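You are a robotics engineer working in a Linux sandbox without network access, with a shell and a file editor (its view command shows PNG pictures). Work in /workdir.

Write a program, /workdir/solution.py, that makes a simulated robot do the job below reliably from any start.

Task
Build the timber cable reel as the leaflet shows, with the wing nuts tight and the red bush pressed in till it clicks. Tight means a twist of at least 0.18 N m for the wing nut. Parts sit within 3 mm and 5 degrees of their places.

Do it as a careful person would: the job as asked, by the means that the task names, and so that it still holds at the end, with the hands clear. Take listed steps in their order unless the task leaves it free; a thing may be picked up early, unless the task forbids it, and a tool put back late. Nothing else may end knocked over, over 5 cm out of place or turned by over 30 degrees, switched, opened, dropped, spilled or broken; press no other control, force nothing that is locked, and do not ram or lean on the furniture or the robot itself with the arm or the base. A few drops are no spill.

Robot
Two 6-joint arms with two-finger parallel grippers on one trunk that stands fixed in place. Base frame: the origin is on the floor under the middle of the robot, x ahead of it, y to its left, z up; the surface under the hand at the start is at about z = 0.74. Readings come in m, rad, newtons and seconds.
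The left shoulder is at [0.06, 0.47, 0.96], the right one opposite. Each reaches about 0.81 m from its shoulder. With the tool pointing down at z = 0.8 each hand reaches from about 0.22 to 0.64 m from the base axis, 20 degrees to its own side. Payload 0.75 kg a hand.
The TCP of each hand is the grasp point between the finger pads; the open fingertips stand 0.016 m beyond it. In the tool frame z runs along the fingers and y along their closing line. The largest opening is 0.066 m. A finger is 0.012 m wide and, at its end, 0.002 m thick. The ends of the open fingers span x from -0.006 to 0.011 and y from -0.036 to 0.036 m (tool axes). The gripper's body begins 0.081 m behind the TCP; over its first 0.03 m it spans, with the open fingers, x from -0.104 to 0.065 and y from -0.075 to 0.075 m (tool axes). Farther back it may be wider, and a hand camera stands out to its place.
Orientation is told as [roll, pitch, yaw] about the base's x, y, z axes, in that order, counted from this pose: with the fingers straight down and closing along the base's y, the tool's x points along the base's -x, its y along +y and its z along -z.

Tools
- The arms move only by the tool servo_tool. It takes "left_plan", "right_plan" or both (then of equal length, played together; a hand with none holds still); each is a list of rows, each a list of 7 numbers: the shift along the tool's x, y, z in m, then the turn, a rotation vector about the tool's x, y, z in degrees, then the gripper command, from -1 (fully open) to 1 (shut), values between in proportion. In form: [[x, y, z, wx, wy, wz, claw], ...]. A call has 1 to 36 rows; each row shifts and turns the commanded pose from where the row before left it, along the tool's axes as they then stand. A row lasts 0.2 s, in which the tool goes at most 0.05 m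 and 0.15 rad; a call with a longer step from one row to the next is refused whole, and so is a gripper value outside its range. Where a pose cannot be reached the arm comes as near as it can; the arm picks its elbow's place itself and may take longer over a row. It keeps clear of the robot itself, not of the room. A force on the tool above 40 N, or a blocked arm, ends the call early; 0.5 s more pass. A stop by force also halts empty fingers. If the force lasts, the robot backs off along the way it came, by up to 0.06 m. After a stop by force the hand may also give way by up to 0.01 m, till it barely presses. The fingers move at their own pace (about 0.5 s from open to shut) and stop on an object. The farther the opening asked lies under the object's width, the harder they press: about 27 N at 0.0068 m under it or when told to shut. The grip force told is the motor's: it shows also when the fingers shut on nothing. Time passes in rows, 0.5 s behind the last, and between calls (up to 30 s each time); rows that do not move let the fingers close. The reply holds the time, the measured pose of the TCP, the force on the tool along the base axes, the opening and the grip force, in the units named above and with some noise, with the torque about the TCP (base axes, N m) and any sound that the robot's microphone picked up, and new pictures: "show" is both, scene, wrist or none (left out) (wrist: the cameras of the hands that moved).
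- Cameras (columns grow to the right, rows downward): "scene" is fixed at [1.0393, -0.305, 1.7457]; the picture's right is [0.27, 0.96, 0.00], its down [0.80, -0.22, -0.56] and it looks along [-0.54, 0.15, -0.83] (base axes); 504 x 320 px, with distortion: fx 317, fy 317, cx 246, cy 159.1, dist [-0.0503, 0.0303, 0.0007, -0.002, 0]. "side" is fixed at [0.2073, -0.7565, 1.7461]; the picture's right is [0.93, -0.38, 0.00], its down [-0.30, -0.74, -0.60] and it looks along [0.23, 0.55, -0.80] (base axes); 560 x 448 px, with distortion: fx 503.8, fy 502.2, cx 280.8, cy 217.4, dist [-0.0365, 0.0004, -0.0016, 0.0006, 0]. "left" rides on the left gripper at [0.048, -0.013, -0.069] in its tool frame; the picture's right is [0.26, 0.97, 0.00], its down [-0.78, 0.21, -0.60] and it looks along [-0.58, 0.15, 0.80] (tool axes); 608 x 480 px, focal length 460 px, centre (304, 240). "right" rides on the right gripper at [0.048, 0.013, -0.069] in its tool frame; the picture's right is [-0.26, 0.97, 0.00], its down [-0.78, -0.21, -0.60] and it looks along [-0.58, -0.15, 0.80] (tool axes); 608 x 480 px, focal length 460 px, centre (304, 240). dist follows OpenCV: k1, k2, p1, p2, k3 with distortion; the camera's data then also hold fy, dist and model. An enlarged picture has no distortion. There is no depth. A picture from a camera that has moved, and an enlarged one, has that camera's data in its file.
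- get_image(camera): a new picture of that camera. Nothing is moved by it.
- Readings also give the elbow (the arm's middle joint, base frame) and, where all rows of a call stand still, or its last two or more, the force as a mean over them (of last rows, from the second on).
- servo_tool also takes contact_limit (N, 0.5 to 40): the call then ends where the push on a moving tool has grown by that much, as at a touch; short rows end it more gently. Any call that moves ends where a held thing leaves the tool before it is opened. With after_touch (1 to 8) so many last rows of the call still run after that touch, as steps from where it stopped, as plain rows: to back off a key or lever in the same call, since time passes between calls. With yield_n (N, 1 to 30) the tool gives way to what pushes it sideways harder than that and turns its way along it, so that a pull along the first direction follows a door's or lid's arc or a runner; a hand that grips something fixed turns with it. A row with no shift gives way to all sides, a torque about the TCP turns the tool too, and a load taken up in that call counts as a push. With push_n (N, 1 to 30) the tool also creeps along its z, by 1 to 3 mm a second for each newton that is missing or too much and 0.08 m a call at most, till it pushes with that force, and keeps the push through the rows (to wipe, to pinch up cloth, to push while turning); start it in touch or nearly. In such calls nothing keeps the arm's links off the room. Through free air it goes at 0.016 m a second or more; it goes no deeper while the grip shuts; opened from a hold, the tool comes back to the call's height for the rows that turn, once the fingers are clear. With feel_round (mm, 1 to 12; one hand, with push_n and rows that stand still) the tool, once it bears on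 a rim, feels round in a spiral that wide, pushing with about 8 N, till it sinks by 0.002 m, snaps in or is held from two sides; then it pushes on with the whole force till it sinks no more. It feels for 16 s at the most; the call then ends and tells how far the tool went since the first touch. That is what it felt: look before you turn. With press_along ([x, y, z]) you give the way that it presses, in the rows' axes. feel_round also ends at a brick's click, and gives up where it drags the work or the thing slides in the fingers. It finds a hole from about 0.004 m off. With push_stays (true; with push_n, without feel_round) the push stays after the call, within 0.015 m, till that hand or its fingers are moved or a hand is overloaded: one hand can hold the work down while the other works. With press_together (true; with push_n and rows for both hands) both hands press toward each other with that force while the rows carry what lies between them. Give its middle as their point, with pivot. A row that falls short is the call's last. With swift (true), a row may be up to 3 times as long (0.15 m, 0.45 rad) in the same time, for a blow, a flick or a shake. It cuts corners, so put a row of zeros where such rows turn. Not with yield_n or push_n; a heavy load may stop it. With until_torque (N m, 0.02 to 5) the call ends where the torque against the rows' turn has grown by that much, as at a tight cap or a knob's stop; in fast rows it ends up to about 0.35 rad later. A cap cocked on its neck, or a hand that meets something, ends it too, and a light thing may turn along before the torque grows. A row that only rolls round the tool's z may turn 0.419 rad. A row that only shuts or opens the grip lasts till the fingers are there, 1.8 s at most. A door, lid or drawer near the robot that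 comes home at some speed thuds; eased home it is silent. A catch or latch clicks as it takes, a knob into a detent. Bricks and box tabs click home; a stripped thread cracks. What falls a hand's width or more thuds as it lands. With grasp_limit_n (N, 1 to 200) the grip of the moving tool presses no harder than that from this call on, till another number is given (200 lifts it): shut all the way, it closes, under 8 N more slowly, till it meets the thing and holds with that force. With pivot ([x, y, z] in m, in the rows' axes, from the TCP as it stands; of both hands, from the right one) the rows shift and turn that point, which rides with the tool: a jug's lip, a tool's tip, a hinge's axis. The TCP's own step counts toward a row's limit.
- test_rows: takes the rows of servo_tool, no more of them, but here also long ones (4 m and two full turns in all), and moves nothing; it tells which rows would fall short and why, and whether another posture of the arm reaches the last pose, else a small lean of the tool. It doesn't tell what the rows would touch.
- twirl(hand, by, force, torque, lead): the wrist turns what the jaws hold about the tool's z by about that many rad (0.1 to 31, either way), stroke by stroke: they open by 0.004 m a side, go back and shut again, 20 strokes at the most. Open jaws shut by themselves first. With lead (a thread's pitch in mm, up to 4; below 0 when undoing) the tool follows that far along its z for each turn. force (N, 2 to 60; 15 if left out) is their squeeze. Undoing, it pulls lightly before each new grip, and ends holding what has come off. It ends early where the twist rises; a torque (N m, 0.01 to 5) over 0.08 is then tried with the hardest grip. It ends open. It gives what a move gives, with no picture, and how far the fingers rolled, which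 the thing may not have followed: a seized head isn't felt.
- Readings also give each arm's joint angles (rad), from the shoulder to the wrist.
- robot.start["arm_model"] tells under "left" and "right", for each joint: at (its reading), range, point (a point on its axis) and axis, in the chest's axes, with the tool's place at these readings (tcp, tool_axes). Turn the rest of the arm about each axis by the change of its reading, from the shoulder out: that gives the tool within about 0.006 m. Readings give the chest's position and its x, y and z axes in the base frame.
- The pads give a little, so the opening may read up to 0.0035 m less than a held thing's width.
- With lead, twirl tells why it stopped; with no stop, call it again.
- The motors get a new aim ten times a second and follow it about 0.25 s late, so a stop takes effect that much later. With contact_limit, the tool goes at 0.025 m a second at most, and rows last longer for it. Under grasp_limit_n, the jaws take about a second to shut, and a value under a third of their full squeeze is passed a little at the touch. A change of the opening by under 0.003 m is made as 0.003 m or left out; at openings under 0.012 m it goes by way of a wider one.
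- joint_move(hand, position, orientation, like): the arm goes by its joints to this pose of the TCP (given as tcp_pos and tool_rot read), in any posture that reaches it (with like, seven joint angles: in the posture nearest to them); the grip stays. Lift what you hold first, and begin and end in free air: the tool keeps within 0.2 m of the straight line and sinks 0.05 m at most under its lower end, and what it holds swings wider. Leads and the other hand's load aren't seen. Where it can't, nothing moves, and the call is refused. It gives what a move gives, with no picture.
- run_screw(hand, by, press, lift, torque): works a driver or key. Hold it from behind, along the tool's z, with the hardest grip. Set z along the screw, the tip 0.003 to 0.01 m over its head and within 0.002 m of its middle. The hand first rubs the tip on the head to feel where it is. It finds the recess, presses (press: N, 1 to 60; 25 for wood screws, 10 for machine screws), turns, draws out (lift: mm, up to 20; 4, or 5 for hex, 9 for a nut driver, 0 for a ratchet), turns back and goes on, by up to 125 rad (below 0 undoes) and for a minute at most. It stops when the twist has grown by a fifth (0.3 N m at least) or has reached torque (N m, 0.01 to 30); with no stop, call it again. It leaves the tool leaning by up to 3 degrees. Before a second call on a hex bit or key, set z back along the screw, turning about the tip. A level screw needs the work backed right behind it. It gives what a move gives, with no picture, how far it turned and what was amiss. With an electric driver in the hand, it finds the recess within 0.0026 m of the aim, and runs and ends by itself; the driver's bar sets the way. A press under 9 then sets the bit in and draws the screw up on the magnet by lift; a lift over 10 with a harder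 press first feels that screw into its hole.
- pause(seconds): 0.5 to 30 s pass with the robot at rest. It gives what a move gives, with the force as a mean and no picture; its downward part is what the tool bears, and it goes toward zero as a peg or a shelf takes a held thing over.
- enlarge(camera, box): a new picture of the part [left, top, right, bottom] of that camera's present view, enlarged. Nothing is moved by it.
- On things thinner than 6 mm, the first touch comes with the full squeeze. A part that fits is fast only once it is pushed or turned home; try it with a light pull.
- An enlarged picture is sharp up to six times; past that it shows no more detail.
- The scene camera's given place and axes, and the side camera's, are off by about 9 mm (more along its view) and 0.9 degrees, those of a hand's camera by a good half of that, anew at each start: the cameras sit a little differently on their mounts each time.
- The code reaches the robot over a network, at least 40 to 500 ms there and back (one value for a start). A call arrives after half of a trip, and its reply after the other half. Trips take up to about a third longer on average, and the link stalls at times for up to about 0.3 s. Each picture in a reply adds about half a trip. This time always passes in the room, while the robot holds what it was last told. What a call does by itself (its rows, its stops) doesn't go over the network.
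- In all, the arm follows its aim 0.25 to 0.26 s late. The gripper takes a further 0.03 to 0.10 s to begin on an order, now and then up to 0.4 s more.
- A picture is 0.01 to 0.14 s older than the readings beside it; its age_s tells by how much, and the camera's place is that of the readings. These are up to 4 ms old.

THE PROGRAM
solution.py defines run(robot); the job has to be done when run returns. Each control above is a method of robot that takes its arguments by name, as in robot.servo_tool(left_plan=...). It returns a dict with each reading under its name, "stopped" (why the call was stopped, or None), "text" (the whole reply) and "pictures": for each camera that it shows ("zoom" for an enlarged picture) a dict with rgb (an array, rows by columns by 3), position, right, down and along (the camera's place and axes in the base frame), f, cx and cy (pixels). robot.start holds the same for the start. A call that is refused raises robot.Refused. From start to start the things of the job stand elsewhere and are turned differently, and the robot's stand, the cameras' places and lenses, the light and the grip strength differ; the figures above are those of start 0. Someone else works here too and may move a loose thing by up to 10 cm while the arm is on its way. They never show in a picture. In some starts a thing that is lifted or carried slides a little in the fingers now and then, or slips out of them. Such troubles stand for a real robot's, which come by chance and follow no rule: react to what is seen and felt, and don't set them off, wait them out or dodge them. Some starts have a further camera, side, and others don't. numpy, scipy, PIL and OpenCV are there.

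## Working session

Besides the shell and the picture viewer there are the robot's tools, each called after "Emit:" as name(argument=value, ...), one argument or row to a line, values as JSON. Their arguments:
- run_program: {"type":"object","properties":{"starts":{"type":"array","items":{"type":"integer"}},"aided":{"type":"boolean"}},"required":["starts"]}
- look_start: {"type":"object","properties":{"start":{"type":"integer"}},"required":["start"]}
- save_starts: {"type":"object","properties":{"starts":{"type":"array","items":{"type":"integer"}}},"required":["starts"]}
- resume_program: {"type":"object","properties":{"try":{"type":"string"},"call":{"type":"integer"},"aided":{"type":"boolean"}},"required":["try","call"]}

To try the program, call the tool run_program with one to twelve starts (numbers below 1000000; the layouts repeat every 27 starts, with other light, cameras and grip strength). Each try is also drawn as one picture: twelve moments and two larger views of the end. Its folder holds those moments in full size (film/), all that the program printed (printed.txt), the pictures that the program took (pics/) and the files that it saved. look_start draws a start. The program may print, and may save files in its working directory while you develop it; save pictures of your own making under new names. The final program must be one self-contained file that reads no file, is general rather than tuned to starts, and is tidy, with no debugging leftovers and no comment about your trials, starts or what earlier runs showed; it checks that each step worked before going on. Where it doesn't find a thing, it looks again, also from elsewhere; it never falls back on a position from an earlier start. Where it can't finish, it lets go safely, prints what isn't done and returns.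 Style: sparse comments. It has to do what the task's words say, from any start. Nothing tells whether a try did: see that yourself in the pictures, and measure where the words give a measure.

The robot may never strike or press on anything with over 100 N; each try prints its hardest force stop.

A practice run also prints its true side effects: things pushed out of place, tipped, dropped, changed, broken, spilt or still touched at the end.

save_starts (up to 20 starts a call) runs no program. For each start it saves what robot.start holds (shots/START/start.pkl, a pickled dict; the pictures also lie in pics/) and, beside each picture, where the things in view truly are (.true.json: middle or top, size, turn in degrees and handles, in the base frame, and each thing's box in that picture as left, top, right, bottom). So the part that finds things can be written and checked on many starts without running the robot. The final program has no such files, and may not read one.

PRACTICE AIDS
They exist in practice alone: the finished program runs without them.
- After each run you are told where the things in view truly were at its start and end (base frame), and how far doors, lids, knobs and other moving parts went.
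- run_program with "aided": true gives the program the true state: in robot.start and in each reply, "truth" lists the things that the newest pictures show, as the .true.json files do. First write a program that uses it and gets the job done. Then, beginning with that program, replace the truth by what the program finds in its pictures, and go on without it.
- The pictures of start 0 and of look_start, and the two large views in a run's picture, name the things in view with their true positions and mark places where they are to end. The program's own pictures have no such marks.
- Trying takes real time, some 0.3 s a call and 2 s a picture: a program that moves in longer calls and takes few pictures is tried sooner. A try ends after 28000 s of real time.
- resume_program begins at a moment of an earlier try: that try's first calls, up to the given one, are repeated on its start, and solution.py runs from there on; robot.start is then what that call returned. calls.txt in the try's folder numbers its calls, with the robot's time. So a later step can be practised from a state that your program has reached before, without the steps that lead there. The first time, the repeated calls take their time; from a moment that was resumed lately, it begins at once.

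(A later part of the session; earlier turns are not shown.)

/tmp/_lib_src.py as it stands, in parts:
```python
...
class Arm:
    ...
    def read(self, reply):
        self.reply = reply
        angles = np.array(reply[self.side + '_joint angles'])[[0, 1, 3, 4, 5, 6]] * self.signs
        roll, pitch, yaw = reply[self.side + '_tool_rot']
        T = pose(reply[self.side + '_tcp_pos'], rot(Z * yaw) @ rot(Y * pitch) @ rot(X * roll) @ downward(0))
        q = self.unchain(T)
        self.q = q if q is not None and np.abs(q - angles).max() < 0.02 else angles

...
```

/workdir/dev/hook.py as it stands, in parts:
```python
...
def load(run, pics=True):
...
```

Emit:
run_program(
  starts=[327,328,329,330,331,332,333,334,335,336],
)

```text
start 327: the program ran to its end; ended at 1765 s after 877 calls; force stops 1, the hardest at 40 N; side effects: none; picture: runs/040_start327/film.png
truly, at the start (base frame, m): lower flange middle [0.567, -0.13, 0.803], turned -95.0 degrees; spindle tube middle [0.604, -0.306, 0.797], turned -102.0 degrees; upper flange middle [0.524, -0.478, 0.756], turned -81.0 degrees; stave middle [0.535, 0.057, 0.796], turned -90.0 degrees; stave middle [0.535, 0.109, 0.796], turned -90.0 degrees; stave middle [0.535, 0.161, 0.796], turned -90.0 degrees; stave middle [0.535, 0.213, 0.796], turned -90.0 degrees; stave middle [0.63, 0.057, 0.796], turned -90.0 degrees; stave middle [0.63, 0.109, 0.796], turned -90.0 degrees; stave middle [0.63, 0.161, 0.796], turned -90.0 degrees; stave middle [0.63, 0.213, 0.796], turned -90.0 degrees; thick washer middle [0.375, 0.045, 0.758], turned -90.0 degrees; thick washer middle [0.375, 0.105, 0.758], turned -90.0 degrees; thick washer middle [0.375, 0.165, 0.758], turned -90.0 degrees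; thick washer middle [0.375, 0.225, 0.758], turned -90.0 degrees; wing nut middle [0.44, 0.211, 0.756], turned 143.0 degrees
truly, at the end (base frame, m): lower flange middle [0.406, -0.257, 0.803], turned -96.0 degrees; spindle tube middle [0.406, -0.257, 0.804], turned -109.0 degrees; upper flange middle [0.406, -0.257, 0.854], turned -96.0 degrees; stave middle [0.371, -0.32, 0.797], turned -118.0 degrees; stave middle [0.426, -0.326, 0.797], turned -73.0 degrees; stave middle [0.475, -0.237, 0.797], turned 17.0 degrees; stave middle [0.385, -0.188, 0.797], turned 107.0 degrees; stave middle [0.469, -0.292, 0.797], turned -28.0 degrees; stave middle [0.44, -0.193, 0.797], turned 62.0 degrees; stave middle [0.342, -0.224, 0.797], turned 152.0 degrees; stave middle [0.337, -0.278, 0.797], turned -163.0 degrees; thick washer middle [0.449, -0.222, 0.856], turned -98.0 degrees; thick washer middle [0.37, -0.214, 0.856], turned -103.0 degrees; thick washer middle [0.362, -0.292, 0.856], turned -105.0 degrees; wing nut middle [0.449, -0.221, 0.868], turned 95.0 degrees; wing nut middle [0.363, -0.292, 0.868], turned -69.0 degrees
A wing nut is tight at 0.23 N m.
A wing nut is tight at 0.28 N m.
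Setback: the wing nut was lost from sight.
A wing nut is tight at 0.28 N m.
A wing nut is tight at 0.27 N m.
The reel is built.

start 328: the program ran to its end; ended at 1833 s after 908 calls; force stops 0; side effects: none; picture: runs/040_start328/film.png
truly, at the start (base frame, m): lower flange middle [0.455, -0.069, 0.803], turned -92.0 degrees; spindle tube middle [0.524, -0.25, 0.797], turned -87.0 degrees; upper flange middle [0.431, -0.45, 0.756], turned 88.0 degrees; stave middle [0.485, 0.107, 0.796], turned -90.0 degrees; stave middle [0.485, 0.159, 0.796], turned -90.0 degrees; stave middle [0.485, 0.211, 0.796], turned -90.0 degrees; stave middle [0.485, 0.263, 0.796], turned -90.0 degrees; stave middle [0.58, 0.107, 0.796], turned -90.0 degrees; stave middle [0.58, 0.159, 0.796], turned -90.0 degrees; stave middle [0.58, 0.211, 0.796], turned -90.0 degrees; stave middle [0.58, 0.263, 0.796], turned -90.0 degrees; thick washer middle [0.325, 0.095, 0.758], turned -90.0 degrees; thick washer middle [0.325, 0.155, 0.758], turned -90.0 degrees; thick washer middle [0.325, 0.215, 0.758], turned -90.0 degrees; thick washer middle [0.325, 0.275, 0.758], turned -90.0 degrees; wing nut middle [0.353, -0.279, 0.748], turned -71.0 degrees
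truly, at the end (base frame, m): lower flange middle [0.356, -0.187, 0.803], turned -84.0 degrees; spindle tube middle [0.357, -0.187, 0.804], turned -80.0 degrees; upper flange middle [0.357, -0.187, 0.854], turned 95.0 degrees; stave middle [0.336, -0.256, 0.797], turned -107.0 degrees; stave middle [0.391, -0.25, 0.797], turned -62.0 degrees; stave middle [0.421, -0.154, 0.797], turned 28.0 degrees; stave middle [0.323, -0.123, 0.797], turned 118.0 degrees; stave middle [0.425, -0.209, 0.797], turned -17.0 degrees; stave middle [0.378, -0.118, 0.797], turned 73.0 degrees; stave middle [0.288, -0.165, 0.797], turned 163.0 degrees; stave middle [0.293, -0.221, 0.797], turned -152.0 degrees; thick washer middle [0.4, -0.222, 0.856], turned -92.0 degrees; thick washer middle [0.392, -0.144, 0.856], turned -93.0 degrees; thick washer middle [0.313, -0.152, 0.856], turned -91.0 degrees; thick washer middle [0.321, -0.23, 0.856], turned -77.0 degrees; wing nut middle [0.4, -0.222, 0.868], turned -100.0 degrees
Setback: the stave does not go in.
A wing nut is tight at 0.21 N m.
A wing nut is tight at 0.25 N m.
A wing nut is tight at 0.27 N m.
A wing nut is tight at 0.29 N m.
The reel is built.

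start 329: the program ran to its end; ended at 1928 s after 880 calls; force stops 0; side effects: none; picture: runs/040_start329/film.png
truly, at the start (base frame, m): lower flange middle [0.483, -0.142, 0.803], turned -85.0 degrees; spindle tube middle [0.596, -0.313, 0.797], turned -103.0 degrees; upper flange middle [0.54, -0.539, 0.756], turned -21.0 degrees; stave middle [0.485, 0.057, 0.796], turned -90.0 degrees; stave middle [0.485, 0.109, 0.796], turned -90.0 degrees; stave middle [0.485, 0.161, 0.796], turned -90.0 degrees; stave middle [0.485, 0.213, 0.796], turned -90.0 degrees; stave middle [0.58, 0.057, 0.796], turned -90.0 degrees; stave middle [0.58, 0.109, 0.796], turned -90.0 degrees; stave middle [0.58, 0.161, 0.796], turned -90.0 degrees; stave middle [0.58, 0.213, 0.796], turned -90.0 degrees; thick washer middle [0.325, 0.045, 0.758], turned -90.0 degrees; thick washer middle [0.325, 0.105, 0.758], turned -90.0 degrees; thick washer middle [0.325, 0.165, 0.758], turned -90.0 degrees; thick washer middle [0.325, 0.225, 0.758], turned -90.0 degrees; wing nut middle [0.313, -0.02, 0.748], turned 172.0 degrees
truly, at the end (base frame, m): lower flange middle [0.391, -0.259, 0.803], turned -93.0 degrees; spindle tube middle [0.391, -0.259, 0.804], turned -107.0 degrees; upper flange middle [0.391, -0.259, 0.854], turned -4.0 degrees; stave middle [0.36, -0.324, 0.797], turned -116.0 degrees; stave middle [0.414, -0.328, 0.797], turned -71.0 degrees; stave middle [0.46, -0.236, 0.797], turned 19.0 degrees; stave middle [0.368, -0.191, 0.797], turned 109.0 degrees; stave middle [0.456, -0.292, 0.797], turned -26.0 degrees; stave middle [0.424, -0.195, 0.797], turned 64.0 degrees; stave middle [0.326, -0.228, 0.797], turned 154.0 degrees;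 stave middle [0.323, -0.284, 0.797], turned -160.0 degrees; thick washer middle [0.428, -0.301, 0.856], turned -102.0 degrees; thick washer middle [0.433, -0.222, 0.856], turned -100.0 degrees; thick washer middle [0.354, -0.218, 0.856], turned -87.0 degrees; thick washer middle [0.35, -0.296, 0.856], turned -86.0 degrees; wing nut middle [0.429, -0.301, 0.868], turned 94.0 degrees
Setback: the stave does not go in.
A wing nut is tight at 0.30 N m.
A wing nut is tight at 0.31 N m.
A wing nut is tight at 0.28 N m.
A wing nut is tight at 0.28 N m.
The reel is built.

start 330: the program ran to its end; ended at 2568 s after 994 calls; force stops 4, the hardest at 51 N; side effects: none; picture: runs/040_start330/film.png
truly, at the start (base frame, m): lower flange middle [0.375, -0.053, 0.803], turned 179.0 degrees; spindle tube middle [0.542, -0.159, 0.797], turned -68.0 degrees; upper flange middle [0.383, -0.382, 0.756], turned -102.0 degrees; stave middle [0.435, 0.157, 0.796], turned -90.0 degrees; stave middle [0.435, 0.209, 0.796], turned -90.0 degrees; stave middle [0.435, 0.261, 0.796], turned -90.0 degrees; stave middle [0.435, 0.313, 0.796], turned -90.0 degrees; stave middle [0.53, 0.157, 0.796], turned -90.0 degrees; stave middle [0.53, 0.209, 0.796], turned -90.0 degrees; stave middle [0.53, 0.261, 0.796], turned -90.0 degrees; stave middle [0.53, 0.313, 0.796], turned -90.0 degrees; thick washer middle [0.275, 0.145, 0.758], turned -90.0 degrees; thick washer middle [0.275, 0.205, 0.758], turned -90.0 degrees; thick washer middle [0.275, 0.265, 0.758], turned -90.0 degrees; thick washer middle [0.275, 0.325, 0.758], turned -90.0 degrees; wing nut middle [0.562, 0.38, 0.748], turned -147.0 degrees
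truly, at the end (base frame, m): lower flange middle [0.359, -0.116, 0.803], turned 179.0 degrees; spindle tube middle [0.359, -0.116, 0.804], turned -69.0 degrees; upper flange middle [0.358, -0.116, 0.854], turned -91.0 degrees; stave middle [0.329, -0.182, 0.797], turned -114.0 degrees; stave middle [0.385, -0.183, 0.797], turned -69.0 degrees; stave middle [0.426, -0.091, 0.797], turned 21.0 degrees; stave middle [0.333, -0.049, 0.797], turned 111.0 degrees; stave middle [0.425, -0.145, 0.797], turned -24.0 degrees; stave middle [0.388, -0.05, 0.797], turned 66.0 degrees; stave middle [0.292, -0.087, 0.797], turned 156.0 degrees; stave middle [0.291, -0.142, 0.797], turned -159.0 degrees; thick washer middle [0.398, -0.157, 0.856], turned -99.0 degrees; thick washer middle [0.399, -0.078, 0.856], turned -88.0 degrees; thick washer middle [0.32, -0.076, 0.856], turned -86.0 degrees; thick washer middle [0.319, -0.155, 0.856], turned -96.0 degrees; wing nut middle [0.32, -0.076, 0.868], turned -49.0 degrees
Setback: the stave slipped out of the fingers.
Setback: the stave slipped out of the fingers.
Setback: the stave does not go in.
Setback: no hand can move the stave.
Setback: no hand can move the stave.
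Setback: no hand can move the stave.
Setback: no hand can move the stave.
Setback: the stave was lost from sight.
A wing nut is tight at 0.32 N m.
Setback: the wing nut slipped out of the fingers.
A wing nut is tight at 0.29 N m.
Setback: the fingers missed the wing nut.
A wing nut is tight at 0.28 N m.
Setback: the fingers missed the wing nut.
A wing nut is tight at 0.34 N m.
The reel is built.

start 331: the program ran to its end; ended at 1858 s after 896 calls; force stops 0; side effects: none; picture: runs/040_start331/film.png
truly, at the start (base frame, m): lower flange middle [0.439, -0.16, 0.803], turned -88.0 degrees; spindle tube middle [0.484, -0.394, 0.797], turned -103.0 degrees; upper flange middle [0.452, -0.564, 0.756], turned -89.0 degrees; stave middle [0.435, 0.057, 0.796], turned -90.0 degrees; stave middle [0.435, 0.109, 0.796], turned -90.0 degrees; stave middle [0.435, 0.161, 0.796], turned -90.0 degrees; stave middle [0.435, 0.213, 0.796], turned -90.0 degrees; stave middle [0.53, 0.057, 0.796], turned -90.0 degrees; stave middle [0.53, 0.109, 0.796], turned -90.0 degrees; stave middle [0.53, 0.161, 0.796], turned -90.0 degrees; stave middle [0.53, 0.213, 0.796], turned -90.0 degrees; thick washer middle [0.275, 0.045, 0.758], turned -90.0 degrees; thick washer middle [0.275, 0.105, 0.758], turned -90.0 degrees; thick washer middle [0.275, 0.165, 0.758], turned -90.0 degrees; thick washer middle [0.275, 0.225, 0.758], turned -90.0 degrees; wing nut middle [0.432, 0.007, 0.748], turned 84.0 degrees
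truly, at the end (base frame, m): lower flange middle [0.394, -0.207, 0.803], turned -92.0 degrees; spindle tube middle [0.394, -0.207, 0.804], turned -107.0 degrees; upper flange middle [0.394, -0.207, 0.854], turned -91.0 degrees; stave middle [0.363, -0.272, 0.797], turned -114.0 degrees; stave middle [0.419, -0.274, 0.797], turned -69.0 degrees; stave middle [0.46, -0.18, 0.797], turned 21.0 degrees; stave middle [0.368, -0.139, 0.797], turned 111.0 degrees; stave middle [0.423, -0.141, 0.797], turned 66.0 degrees; thick washer middle [0.431, -0.248, 0.856], turned -98.0 degrees; thick washer middle [0.433, -0.168, 0.856], turned -87.0 degrees; thick washer middle [0.354, -0.167, 0.856], turned -83.0 degrees; thick washer middle [0.352, -0.245, 0.856], turned -84.0 degrees; wing nut middle [0.432, -0.248, 0.868], turned 147.0 degrees; wing nut middle [0.353, -0.245, 0.868], turned -63.0 degrees; wing nut middle [0.355, -0.166, 0.868], turned -53.0 degrees; wing nut middle [0.434, -0.168, 0.868], turned 102.0 degrees
A wing nut is tight at 0.28 N m.
Setback: the wing nut slipped out of the fingers.
A wing nut is tight at 0.23 N m.
A wing nut is tight at 0.29 N m.
Setback: the wing nut was lost from sight.
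A wing nut is tight at 0.23 N m.
The reel is built.

start 332: the program ran to its end; ended at 1905 s after 901 calls; force stops 0; side effects: none; picture: runs/040_start332/film.png
truly, at the start (base frame, m): lower flange middle [0.466, -0.104, 0.803], turned -91.0 degrees; spindle tube middle [0.521, -0.289, 0.797], turned -82.0 degrees; upper flange middle [0.45, -0.467, 0.756], turned 175.0 degrees; stave middle [0.485, 0.107, 0.796], turned -90.0 degrees; stave middle [0.485, 0.159, 0.796], turned -90.0 degrees; stave middle [0.485, 0.211, 0.796], turned -90.0 degrees; stave middle [0.485, 0.263, 0.796], turned -90.0 degrees; stave middle [0.58, 0.107, 0.796], turned -90.0 degrees; stave middle [0.58, 0.159, 0.796], turned -90.0 degrees; stave middle [0.58, 0.211, 0.796], turned -90.0 degrees; stave middle [0.58, 0.263, 0.796], turned -90.0 degrees; thick washer middle [0.325, 0.095, 0.758], turned -90.0 degrees; thick washer middle [0.325, 0.155, 0.758], turned -90.0 degrees; thick washer middle [0.325, 0.215, 0.758], turned -90.0 degrees; thick washer middle [0.325, 0.275, 0.758], turned -90.0 degrees; wing nut middle [0.388, 0.141, 0.756], turned -80.0 degrees
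truly, at the end (base frame, m): lower flange middle [0.364, -0.224, 0.803], turned -89.0 degrees; spindle tube middle [0.364, -0.224, 0.804], turned -79.0 degrees; upper flange middle [0.364, -0.223, 0.854], turned -179.0 degrees; stave middle [0.338, -0.291, 0.797], turned -112.0 degrees; stave middle [0.393, -0.29, 0.797], turned -67.0 degrees; stave middle [0.431, -0.196, 0.797], turned 23.0 degrees; stave middle [0.336, -0.157, 0.797], turned 113.0 degrees; stave middle [0.431, -0.251, 0.797], turned -22.0 degrees; stave middle [0.392, -0.157, 0.797], turned 68.0 degrees; stave middle [0.297, -0.196, 0.797], turned 158.0 degrees; stave middle [0.298, -0.252, 0.797], turned -157.0 degrees; thick washer middle [0.404, -0.263, 0.856], turned -100.0 degrees; thick washer middle [0.403, -0.183, 0.856], turned -93.0 degrees; thick washer middle [0.324, -0.184, 0.856], turned -100.0 degrees; thick washer middle [0.325, -0.263, 0.856], turned -98.0 degrees; wing nut middle [0.403, -0.184, 0.868], turned -74.0 degrees
A wing nut is tight at 0.27 N m.
Setback: the wing nut was lost from sight.
A wing nut is tight at 0.22 N m.
A wing nut is tight at 0.29 N m.
A wing nut is tight at 0.33 N m.
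The reel is built.

start 333: the program ran to its end; ended at 2084 s after 983 calls; force stops 0; side effects: none; picture: runs/040_start333/film.png
truly, at the start (base frame, m): lower flange middle [0.48, -0.1, 0.803], turned -90.0 degrees; spindle tube middle [0.629, -0.286, 0.797], turned -72.0 degrees; upper flange middle [0.447, -0.385, 0.756], turned -92.0 degrees; stave middle [0.485, 0.107, 0.796], turned -90.0 degrees; stave middle [0.485, 0.159, 0.796], turned -90.0 degrees; stave middle [0.485, 0.211, 0.796], turned -90.0 degrees; stave middle [0.485, 0.263, 0.796], turned -90.0 degrees; stave middle [0.58, 0.107, 0.796], turned -90.0 degrees; stave middle [0.58, 0.159, 0.796], turned -90.0 degrees; stave middle [0.58, 0.211, 0.796], turned -90.0 degrees; stave middle [0.58, 0.263, 0.796], turned -90.0 degrees; thick washer middle [0.325, 0.095, 0.758], turned -90.0 degrees; thick washer middle [0.325, 0.155, 0.758], turned -90.0 degrees; thick washer middle [0.325, 0.215, 0.758], turned -90.0 degrees; thick washer middle [0.325, 0.275, 0.758], turned -90.0 degrees; wing nut middle [0.39, 0.348, 0.748], turned -114.0 degrees
truly, at the end (base frame, m): lower flange middle [0.376, -0.152, 0.803], turned -107.0 degrees; spindle tube middle [0.376, -0.152, 0.804], turned -88.0 degrees; upper flange middle [0.376, -0.152, 0.854], turned -107.0 degrees; stave middle [0.383, -0.224, 0.797], turned -85.0 degrees; stave middle [0.432, -0.198, 0.797], turned -40.0 degrees; stave middle [0.448, -0.145, 0.797], turned 6.0 degrees; stave middle [0.37, -0.08, 0.797], turned 95.0 degrees; stave middle [0.304, -0.16, 0.797], turned -174.0 degrees; stave middle [0.423, -0.097, 0.797], turned 50.0 degrees; stave middle [0.32, -0.106, 0.797], turned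 140.0 degrees; stave middle [0.33, -0.208, 0.797], turned -129.0 degrees; thick washer middle [0.425, -0.126, 0.856], turned -116.0 degrees; thick washer middle [0.402, -0.201, 0.856], turned -109.0 degrees; thick washer middle [0.35, -0.103, 0.856], turned -101.0 degrees; thick washer middle [0.326, -0.179, 0.856], turned -115.0 degrees; wing nut middle [0.35, -0.103, 0.868], turned 111.0 degrees
Setback: the fingers do not get round the stave.
Setback: the fingers do not get round the washer.
A wing nut is tight at 0.28 N m.
Setback: the fingers missed the wing nut.
Setback: the wing nut was lost from sight.
A wing nut is tight at 0.24 N m.
A wing nut is tight at 0.32 N m.
A wing nut is tight at 0.30 N m.
The reel is built.

start 334: the program ran to its end; ended at 1792 s after 900 calls; force stops 0; side effects: none; picture: runs/040_start334/film.png
truly, at the start (base frame, m): lower flange middle [0.434, -0.147, 0.803], turned -91.0 degrees; spindle tube middle [0.569, -0.332, 0.797], turned -78.0 degrees; upper flange middle [0.507, -0.575, 0.756], turned -52.0 degrees; stave middle [0.435, 0.057, 0.796], turned -90.0 degrees; stave middle [0.435, 0.109, 0.796], turned -90.0 degrees; stave middle [0.435, 0.161, 0.796], turned -90.0 degrees; stave middle [0.435, 0.213, 0.796], turned -90.0 degrees; stave middle [0.53, 0.057, 0.796], turned -90.0 degrees; stave middle [0.53, 0.109, 0.796], turned -90.0 degrees; stave middle [0.53, 0.161, 0.796], turned -90.0 degrees; stave middle [0.53, 0.213, 0.796], turned -90.0 degrees; thick washer middle [0.275, 0.045, 0.758], turned -90.0 degrees; thick washer middle [0.275, 0.105, 0.758], turned -90.0 degrees; thick washer middle [0.275, 0.165, 0.758], turned -90.0 degrees; thick washer middle [0.275, 0.225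, 0.758], turned -90.0 degrees; wing nut middle [0.6, -0.069, 0.748], turned 68.0 degrees
truly, at the end (base frame, m): lower flange middle [0.385, -0.208, 0.803], turned -84.0 degrees; spindle tube middle [0.384, -0.208, 0.804], turned -72.0 degrees; upper flange middle [0.385, -0.208, 0.854], turned -85.0 degrees; stave middle [0.363, -0.277, 0.797], turned -107.0 degrees; stave middle [0.418, -0.272, 0.797], turned -62.0 degrees; stave middle [0.449, -0.175, 0.797], turned 28.0 degrees; stave middle [0.352, -0.144, 0.797], turned 118.0 degrees; stave middle [0.407, -0.139, 0.797], turned 72.0 degrees; stave middle [0.316, -0.186, 0.797], turned 163.0 degrees; thick washer middle [0.428, -0.243, 0.856], turned -95.0 degrees; thick washer middle [0.42, -0.165, 0.856], turned -92.0 degrees; thick washer middle [0.341, -0.172, 0.856], turned -93.0 degrees; thick washer middle [0.349, -0.251, 0.856], turned -85.0 degrees; wing nut middle [0.428, -0.243, 0.868], turned 125.0 degrees; wing nut middle [0.342, -0.172, 0.868], turned -79.0 degrees; wing nut middle [0.349, -0.251, 0.868], turned -49.0 degrees
A wing nut is tight at 0.23 N m.
A wing nut is tight at 0.29 N m.
A wing nut is tight at 0.33 N m.
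A wing nut is tight at 0.28 N m.
The reel is built.

start 335: the program ran to its end; ended at 3191 s after 1071 calls; force stops 0; side effects: reel nut2 on the floor; picture: runs/040_start335/film.png
truly, at the start (base frame, m): lower flange middle [0.43, -0.114, 0.803], turned 179.0 degrees; spindle tube middle [0.591, -0.218, 0.797], turned -53.0 degrees; upper flange middle [0.595, -0.518, 0.756], turned -178.0 degrees; stave middle [0.485, 0.107, 0.796], turned -90.0 degrees; stave middle [0.485, 0.159, 0.796], turned -90.0 degrees; stave middle [0.485, 0.211, 0.796], turned -90.0 degrees; stave middle [0.485, 0.263, 0.796], turned -90.0 degrees; stave middle [0.58, 0.107, 0.796], turned -90.0 degrees; stave middle [0.58, 0.159, 0.796], turned -90.0 degrees; stave middle [0.58, 0.211, 0.796], turned -90.0 degrees; stave middle [0.58, 0.263, 0.796], turned -90.0 degrees; thick washer middle [0.325, 0.095, 0.758], turned -90.0 degrees; thick washer middle [0.325, 0.155, 0.758], turned -90.0 degrees; thick washer middle [0.325, 0.215, 0.758], turned -90.0 degrees; thick washer middle [0.325, 0.275, 0.758], turned -90.0 degrees; wing nut middle [0.408, 0.397, 0.748], turned -52.0 degrees
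truly, at the end (base frame, m): lower flange middle [0.389, -0.161, 0.803], turned -180.0 degrees; spindle tube middle [0.389, -0.161, 0.804], turned -53.0 degrees; upper flange middle [0.389, -0.161, 0.854], turned -179.0 degrees; stave middle [0.362, -0.228, 0.797], turned -112.0 degrees; stave middle [0.417, -0.227, 0.797], turned -67.0 degrees; stave middle [0.455, -0.133, 0.797], turned 23.0 degrees; stave middle [0.361, -0.095, 0.797], turned 113.0 degrees; stave middle [0.456, -0.188, 0.797], turned -22.0 degrees; stave middle [0.416, -0.094, 0.797], turned 68.0 degrees; stave middle [0.322, -0.134, 0.797], turned 158.0 degrees; stave middle [0.323, -0.19, 0.797], turned -157.0 degrees; thick washer middle [0.429, -0.2, 0.856], turned -96.0 degrees; thick washer middle [0.428, -0.121, 0.856], turned -94.0 degrees; thick washer middle [0.349, -0.122, 0.856], turned -104.0 degrees; thick washer middle [0.349, -0.202, 0.856], turned -97.0 degrees; wing nut middle [0.349, -0.122, 0.868], turned -18.0 degrees
Setback: the stave slipped out of the fingers.
Setback: the stave slipped out of the fingers.
Setback: the stave slipped out of the fingers.
Setback: the upper flange slipped out of the fingers.
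A wing nut is tight at 0.28 N m.
A wing nut is tight at 0.28 N m.
A wing nut is tight at 0.28 N m.
Setback: the wing nut slipped out of the fingers.
Setback: a wing nut cannot be found.
Setback: a wing nut cannot be found.
Setback: a wing nut cannot be found.
Setback: a wing nut cannot be found.
Not done: 1 x wing nut, 1 x bush (a wing nut cannot be found).

start 336: the program ran to its end; ended at 1877 s after 960 calls; force stops 0; side effects: none; picture: runs/040_start336/film.png
truly, at the start (base frame, m): lower flange middle [0.511, -0.146, 0.803], turned -2.0 degrees; spindle tube middle [0.489, -0.301, 0.797], turned -78.0 degrees; upper flange middle [0.597, -0.549, 0.756], turned 14.0 degrees; stave middle [0.485, 0.057, 0.796], turned -90.0 degrees; stave middle [0.485, 0.109, 0.796], turned -90.0 degrees; stave middle [0.485, 0.161, 0.796], turned -90.0 degrees; stave middle [0.485, 0.213, 0.796], turned -90.0 degrees; stave middle [0.58, 0.057, 0.796], turned -90.0 degrees; stave middle [0.58, 0.109, 0.796], turned -90.0 degrees; stave middle [0.58, 0.161, 0.796], turned -90.0 degrees; stave middle [0.58, 0.213, 0.796], turned -90.0 degrees; thick washer middle [0.325, 0.045, 0.758], turned -90.0 degrees; thick washer middle [0.325, 0.105, 0.758], turned -90.0 degrees; thick washer middle [0.325, 0.165, 0.758], turned -90.0 degrees; thick washer middle [0.325, 0.225, 0.758], turned -90.0 degrees; wing nut middle [0.467, 0.325, 0.748], turned -120.0 degrees
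truly, at the end (base frame, m): lower flange middle [0.404, -0.233, 0.803], turned -7.0 degrees; spindle tube middle [0.404, -0.233, 0.804], turned -170.0 degrees; upper flange middle [0.404, -0.233, 0.854], turned -6.0 degrees; stave middle [0.369, -0.296, 0.797], turned -119.0 degrees; stave middle [0.423, -0.302, 0.797], turned -74.0 degrees; stave middle [0.474, -0.213, 0.797], turned 16.0 degrees; stave middle [0.385, -0.163, 0.797], turned 106.0 degrees; stave middle [0.467, -0.268, 0.797], turned -29.0 degrees; stave middle [0.439, -0.17, 0.797], turned 61.0 degrees; stave middle [0.342, -0.197, 0.797], turned 151.0 degrees; stave middle [0.335, -0.252, 0.797], turned -164.0 degrees; thick washer middle [0.439, -0.276, 0.856], turned -105.0 degrees; thick washer middle [0.448, -0.198, 0.856], turned -105.0 degrees; thick washer middle [0.37, -0.188, 0.856], turned -74.0 degrees; thick washer middle [0.36, -0.268, 0.856], turned -86.0 degrees; wing nut middle [0.36, -0.267, 0.868], turned -118.0 degrees
Setback: the tube is not seen in its seat.
A wing nut is tight at 0.27 N m.
A wing nut is tight at 0.30 N m.
A wing nut is tight at 0.27 N m.
A wing nut is tight at 0.34 N m.
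The reel is built.
```

```bash
cd /workdir; cp solution.py keep/solution_040.py; rm -rf keep/src_040; cp -r src keep/src_040; python3 - <<'E'
import cv2,numpy as np,glob,os
ims=[]
for d in sorted(glob.glob('runs/040_start*')):
    fs=sorted(glob.glob(d+'/pics/*_right.png'),key=lambda f:int(os.path.basename(f).split('_')[0]))
    im=cv2.imread(fs[-1])[0:400,54:554].copy()
    cv2.putText(im,d.split('start')[-1],(4,22),0,.8,(0,255,255),2); ims.append(im)
while len(ims)%4: ims.append(ims[0]*0)
cv2.imwrite('v/a.png',np.vstack([np.hstack(ims[i:i+4]) for i in range(0,len(ims),4)]))
E
ls runs/040_start335; head -5 runs/040_start335/calls.txt; ls runs/040_start335/pics | grep png | tail -130 | tr '\n' ' '
```

```text
calls.txt
film
film.png
pics
printed.txt
solution.py
1 5.1 s servo_tool
2 9.3 s servo_tool
3 9.4 s get_image
4 9.6 s get_image
5 14.6 s servo_tool
603_right.png 608_right.png 613_right.png 620_right.png 625_right.png 631_right.png 636_right.png 641_right.png 646_right.png 650_right.png 666_right.png 681_right.png 683_left.png 692_left.png 700_right.png 708_right.png 719_right.png 724_right.png 729_right.png 735_right.png 740_right.png 744_right.png 750_right.png 756_right.png 760_right.png 764_right.png 773_right.png 775_left.png 783_left.png 792_right.png 800_right.png 811_right.png 816_right.png 823_right.png 827_right.png 834_right.png 839_right.png 843_right.png 847_right.png 851_right.png 860_right.png 862_left.png 872_left.png 877_left.png 888_left.png 889_left.png 890_left.png 891_left.png 892_left.png 893_left.png 894_left.png 896_left.png 897_left.png 898_left.png 900_right.png 901_right.png 903_left.png 904_left.png 906_right.png 908_left.png 910_right.png 913_left.png 915_right.png 916_right.png 917_right.png 918_right.png 920_left.png 921_left.png 922_left.png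 923_left.png 924_left.png 925_left.png 926_left.png 927_left.png 930_right.png 931_right.png 932_right.png 933_right.png 935_left.png 936_left.png 937_left.png 938_left.png 940_right.png 941_right.png 943_left.png 944_left.png 947_right.png 948_right.png 950_left.png 951_left.png 953_right.png 954_right.png 955_right.png 956_right.png 957_right.png 958_right.png 959_right.png 960_right.png 961_right.png 962_right.png 964_right.png 965_right.png 966_right.png 967_right.png 968_right.png 969_right.png 971_left.png 972_left.png 973_left.png 974_left.png 975_left.png 976_left.png 977_left.png 978_left.png 980_right.png 981_right.png 983_left.png 984_left.png 987_right.png 988_right.png 989_right.png 990_right.png 991_right.png 992_right.png 994_left.png 995_left.png 996_left.png 997_left.png 998_left.png 999_left.png 
```

View /workdir/v/a.png

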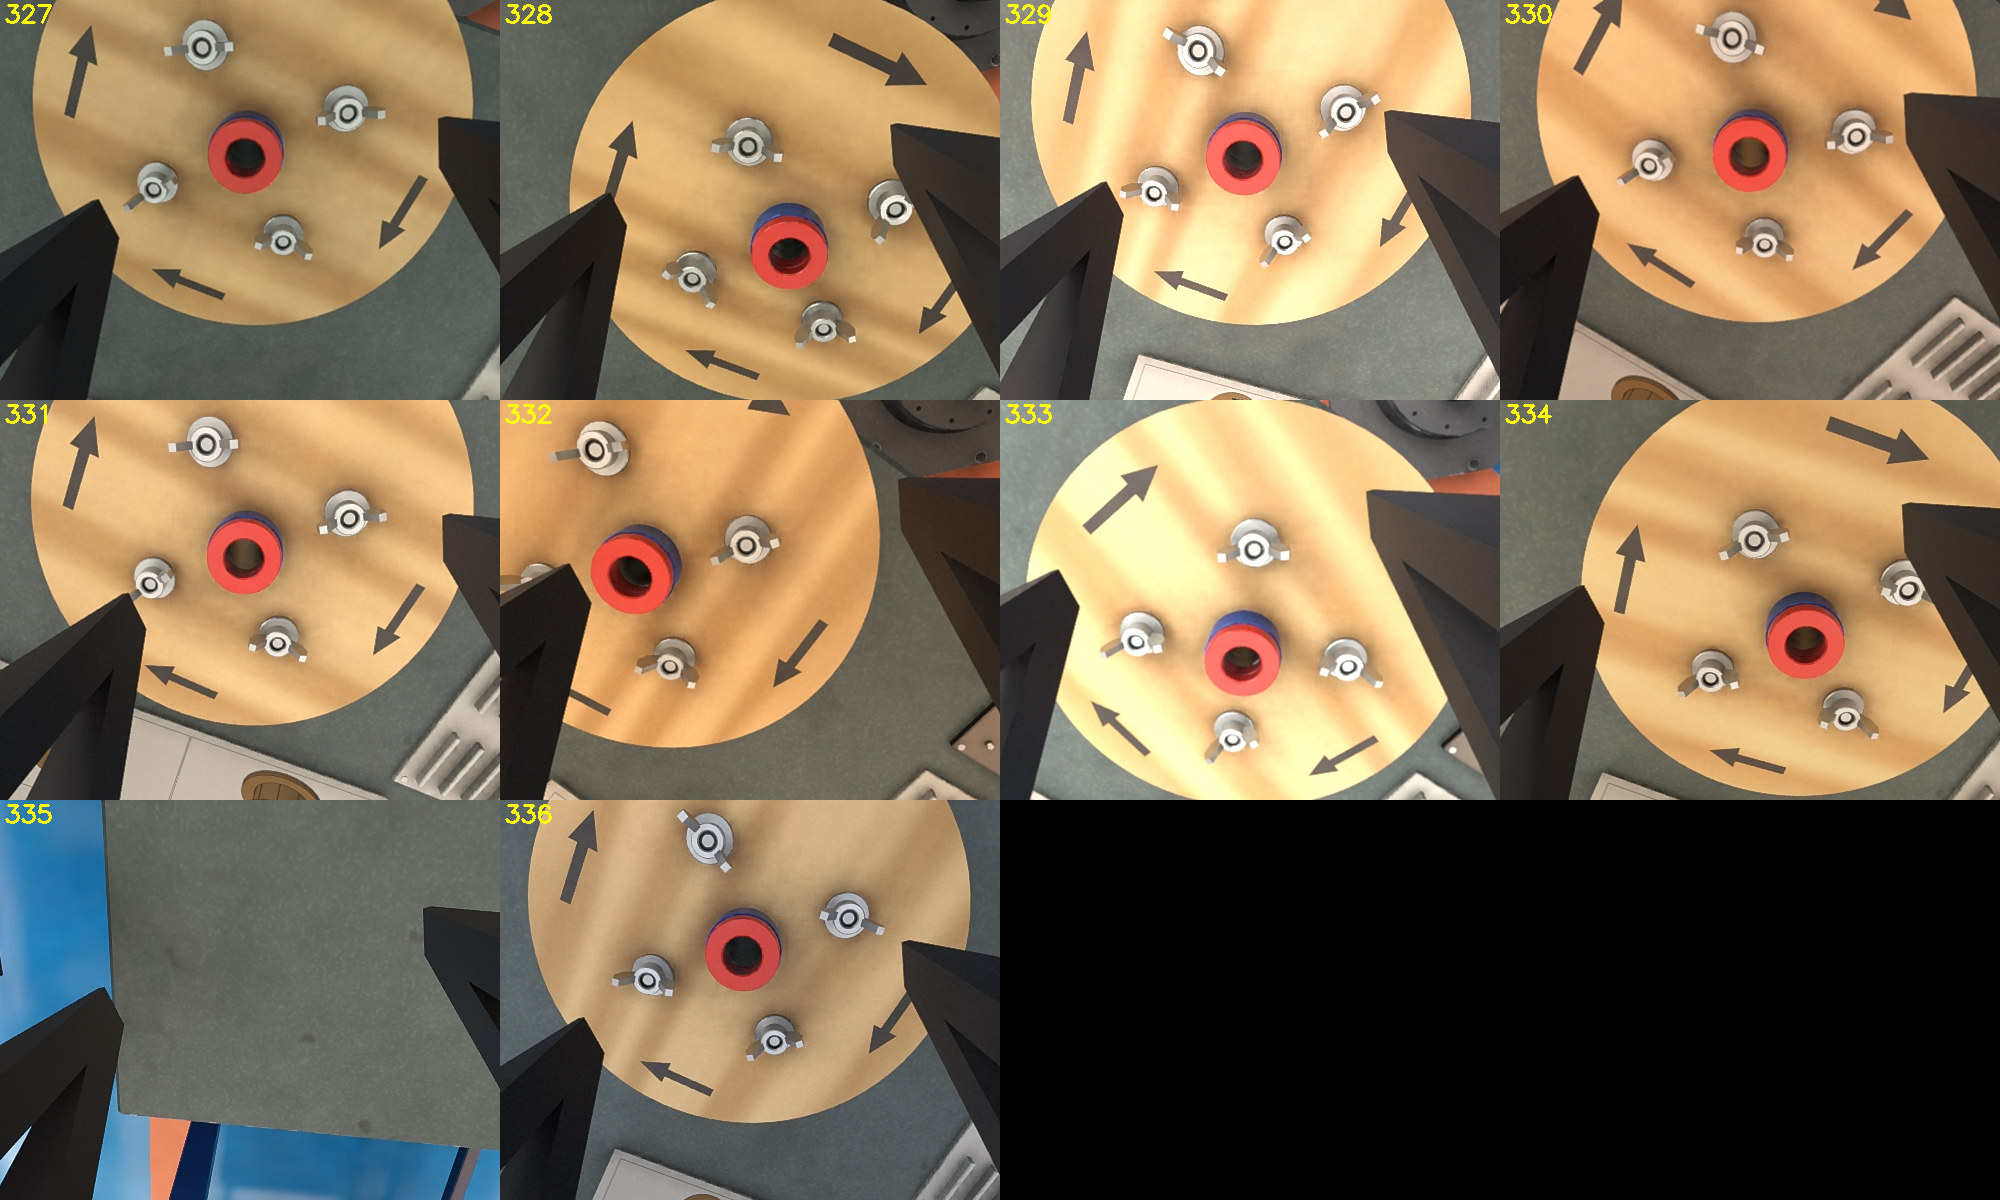

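```bash
cd /workdir; sed -n 858,892p runs/040_start335/calls.txt; python3 - <<'E'
import cv2,numpy as np,json
ims=[]
for n in ('862_left','872_left','877_left','888_left','889_left','890_left'):
    im=cv2.imread('runs/040_start335/pics/%s.png'%n); cv2.putText(im,n,(4,22),0,.8,(0,255,255),2); ims.append(im)
    j=json.load(open('runs/040_start335/pics/%s.json'%n)); print(n,{k:j[k] for k in j if k in('position','along')})
cv2.imwrite('v/b.png',np.vstack([np.hstack(ims[:3]),np.hstack(ims[3:])]))
E
```

```text
858 1931.2 s servo_tool
859 1936.1 s servo_tool
860 1945.1 s servo_tool
861 1953.2 s servo_tool
862 1961.4 s servo_tool
863 1969.8 s servo_tool
864 1978.7 s servo_tool
865 1986.7 s servo_tool
866 1994.3 s servo_tool
867 2002.2 s servo_tool
868 2006.9 s servo_tool
869 2016.3 s servo_tool
870 2025.5 s servo_tool
871 2032.9 s servo_tool
872 2042.3 s servo_tool
873 2046.3 s servo_tool
874 2054.1 s servo_tool
875 2062.7 s servo_tool
876 2070.3 s servo_tool
877 2078.0 s servo_tool
878 2082.2 s servo_tool
879 2091.0 s servo_tool
880 2099.2 s servo_tool
881 2102.2 s servo_tool
882 2109.3 s servo_tool
883 2115.5 s servo_tool
884 2120.4 s servo_tool
885 2127.4 s servo_tool
886 2135.3 s servo_tool
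887 2138.3 s servo_tool
888 2145.2 s servo_tool
889 2151.4 s servo_tool
890 2155.3 s servo_tool
891 2163.0 s servo_tool
892 2169.9 s servo_tool
862_left {'position': [0.6625, 0.3223, 0.8735], 'along': [-0.2013, 0.0786, -0.9764]}
872_left {'position': [0.3565, 0.1143, 0.8762], 'along': [0.1027, 0.1941, -0.9756]}
877_left {'position': [0.2841, 0.115, 0.8662], 'along': [0.7755, 0.1694, -0.6082]}
888_left {'position': [0.275, 0.1543, 1.1094], 'along': [0.3828, -0.1735, -0.9074]}
889_left {'position': [0.28, 0.0731, 1.1047], 'along': [0.412, 0.2082, -0.8872]}
890_left {'position': [0.311, 0.1071, 0.9626], 'along': [0.4334, 0.0717, -0.8984]}
```

View /workdir/v/b.png

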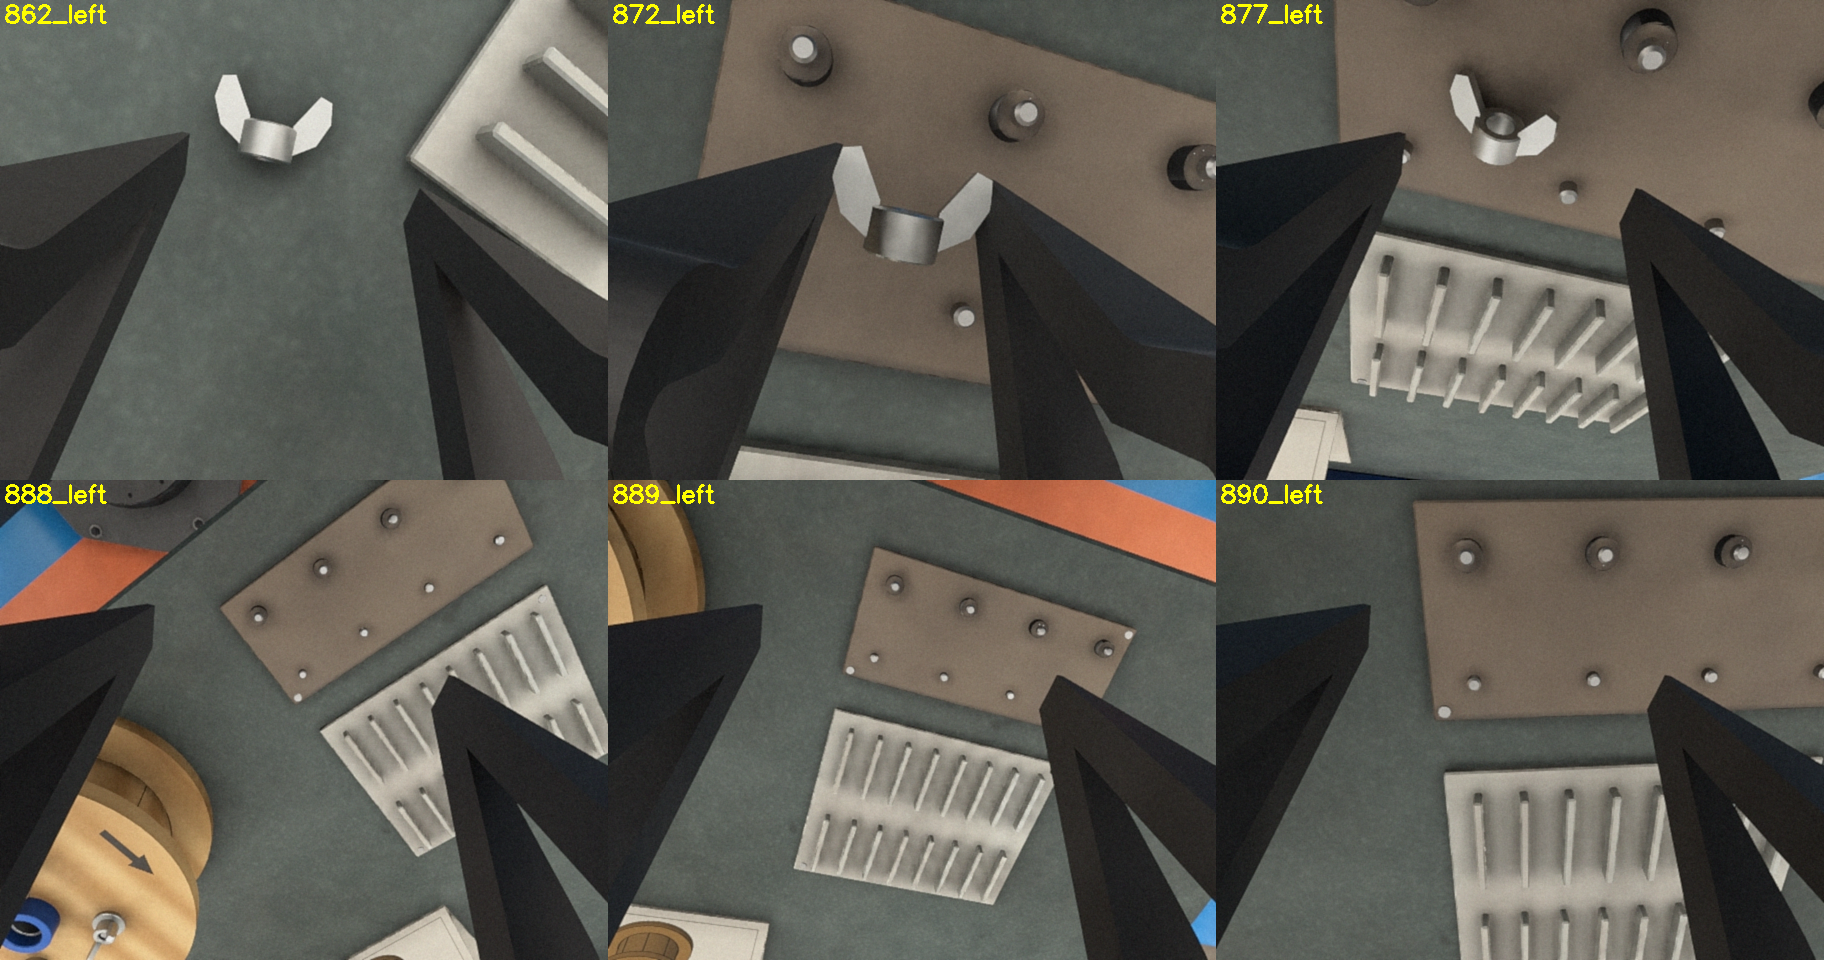

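View /workdir/runs/040_start335/film.png

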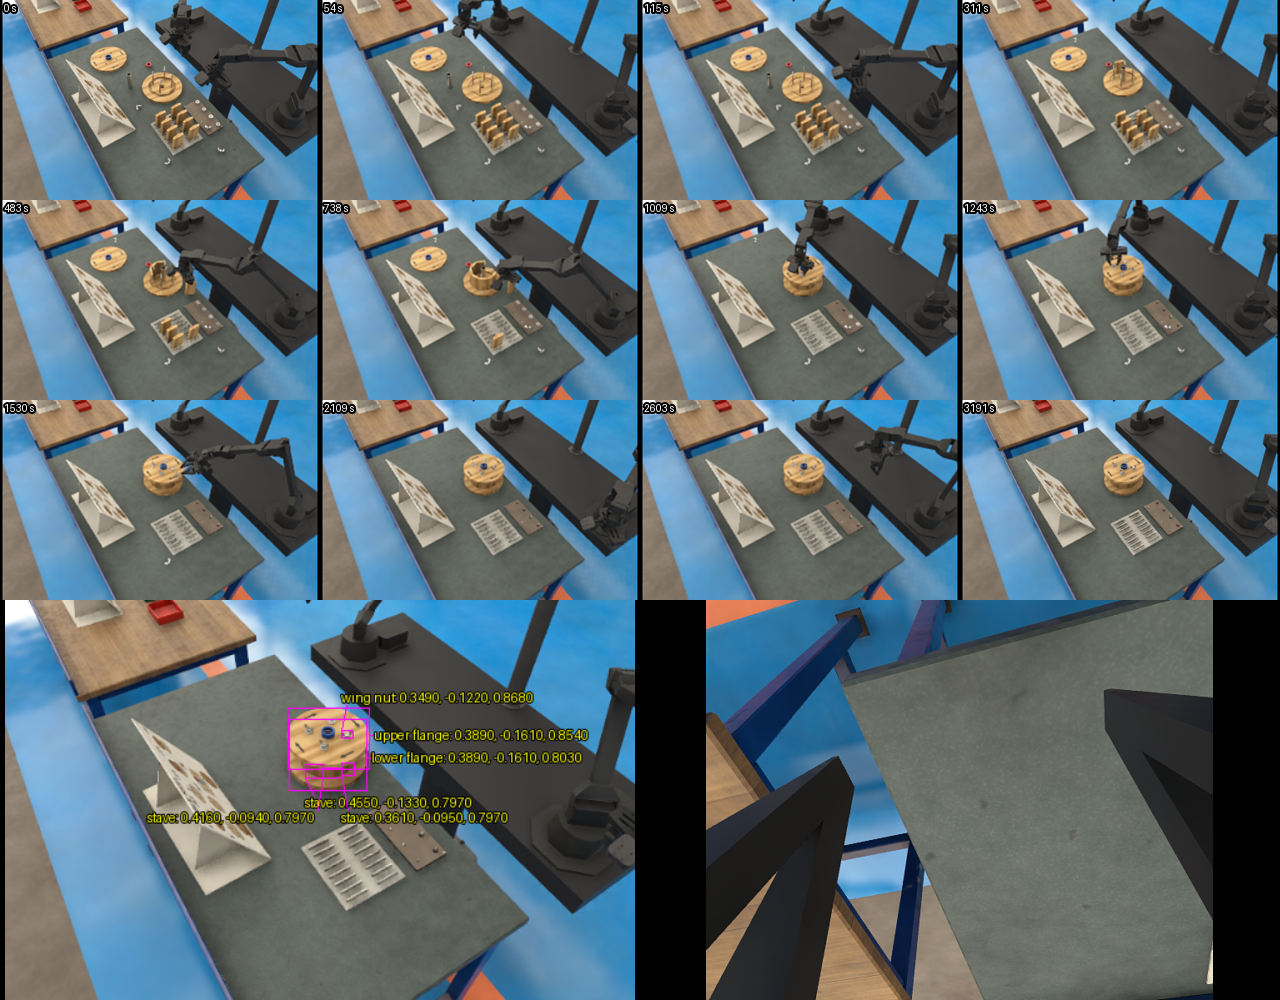

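```bash
cd /workdir; cat runs/040_start335/pics/877_left.json; echo; sed -n 805,850p runs/040_start335/calls.txt | tr '\n' ';'; echo; wc -l runs/040_start335/calls.txt; ls runs/040_start335/pics | grep png | sort -n | tail -3; grep -h -E 'slipped out' keep/*/printed.txt runs/040_*/printed.txt 2>/dev/null | sort | uniq -c; ls keep/*/printed.txt | wc -l; ls keep/*/dbg.txt | wc -l
```

```text
{"position": [0.2841, 0.115, 0.8662], "right": [-0.2207, 0.9754, -0.0096], "down": [0.5916, 0.1417, 0.7938], "along": [0.7755, 0.1694, -0.6082], "f": 460.5, "cx": 304.0, "cy": 240.0, "age_s": 0.037}
805 1693.6 s servo_tool;806 1694.8 s servo_tool;807 1695.6 s servo_tool;808 1696.5 s servo_tool;809 1697.3 s servo_tool;810 1698.1 s servo_tool;811 1699.9 s servo_tool;812 1701.3 s servo_tool;813 1706.6 s servo_tool;814 1708.2 s servo_tool;815 1709.0 s servo_tool;816 1710.2 s servo_tool;817 1711.7 s servo_tool;818 1729.3 s servo_tool;819 1731.0 s servo_tool;820 1732.0 s servo_tool;821 1732.8 s servo_tool;822 1733.7 s servo_tool;823 1734.5 s servo_tool;824 1735.3 s servo_tool;825 1736.2 s servo_tool;826 1737.4 s servo_tool;827 1738.8 s servo_tool;828 1740.7 s servo_tool;829 1743.4 s servo_tool;830 1750.6 s servo_tool;831 1757.2 s servo_tool;832 1760.6 s servo_tool;833 1776.9 s servo_tool;834 1780.2 s servo_tool;835 1796.8 s servo_tool;836 1803.2 s servo_tool;837 1809.0 s servo_tool;838 1815.8 s servo_tool;839 1824.3 s servo_tool;840 1829.1 s servo_tool;841 1836.0 s servo_tool;842 1845.3 s servo_tool;843 1849.3 s servo_tool;844 1855.7 s servo_tool;845 1862.5 s servo_tool;846 1866.8 s servo_tool;847 1875.2 s servo_tool;848 1877.6 s servo_tool;849 1882.6 s servo_tool;850 1887.9 s servo_tool;
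1071 runs/040_start335/calls.txt
1138_left.png
1139_left.png
1140_left.png
     12 Setback: the stave slipped out of the fingers.
      2 Setback: the upper flange slipped out of the fingers.
      1 Setback: the washer slipped out of the fingers.
      4 Setback: the wing nut slipped out of the fingers.
73
64
```

```bash
cd /workdir; python3 - <<'E'
import glob,re
for f in sorted(glob.glob('keep/*/dbg.txt')):
    L=open(f).read().split('\n')
    for i,l in enumerate(L):
        if 'TROUBLE' in l and 'slipped out' in l and 'wing nut' in l:
            j=max(k for k in range(i) if ' pick ' in L[k])
            g=[x for x in L[j:i] if ' grip ' in x]
            s=[x for x in L[j:i] if ' set ' in x or ' held ' in x]
            fo=next((x for x in L[i:i+60] if 'found wing' in x),'NOT FOUND')
            print(f.split('/')[1], re.sub(r' q \[.*','',L[j]), '|', g[-1].split('grip')[1][:12] if g else '', '|', len(s), l.split()[0], '|', fo[-50:])
E
```

```text
039_start320 832 1637 pick left wing nut [362.7  14.3 748. ] tilt 105 |  32.3 33.0 [ | 0 839 |    found wing nut 0.63 [356.3  34.3 748. ] 90 True
```

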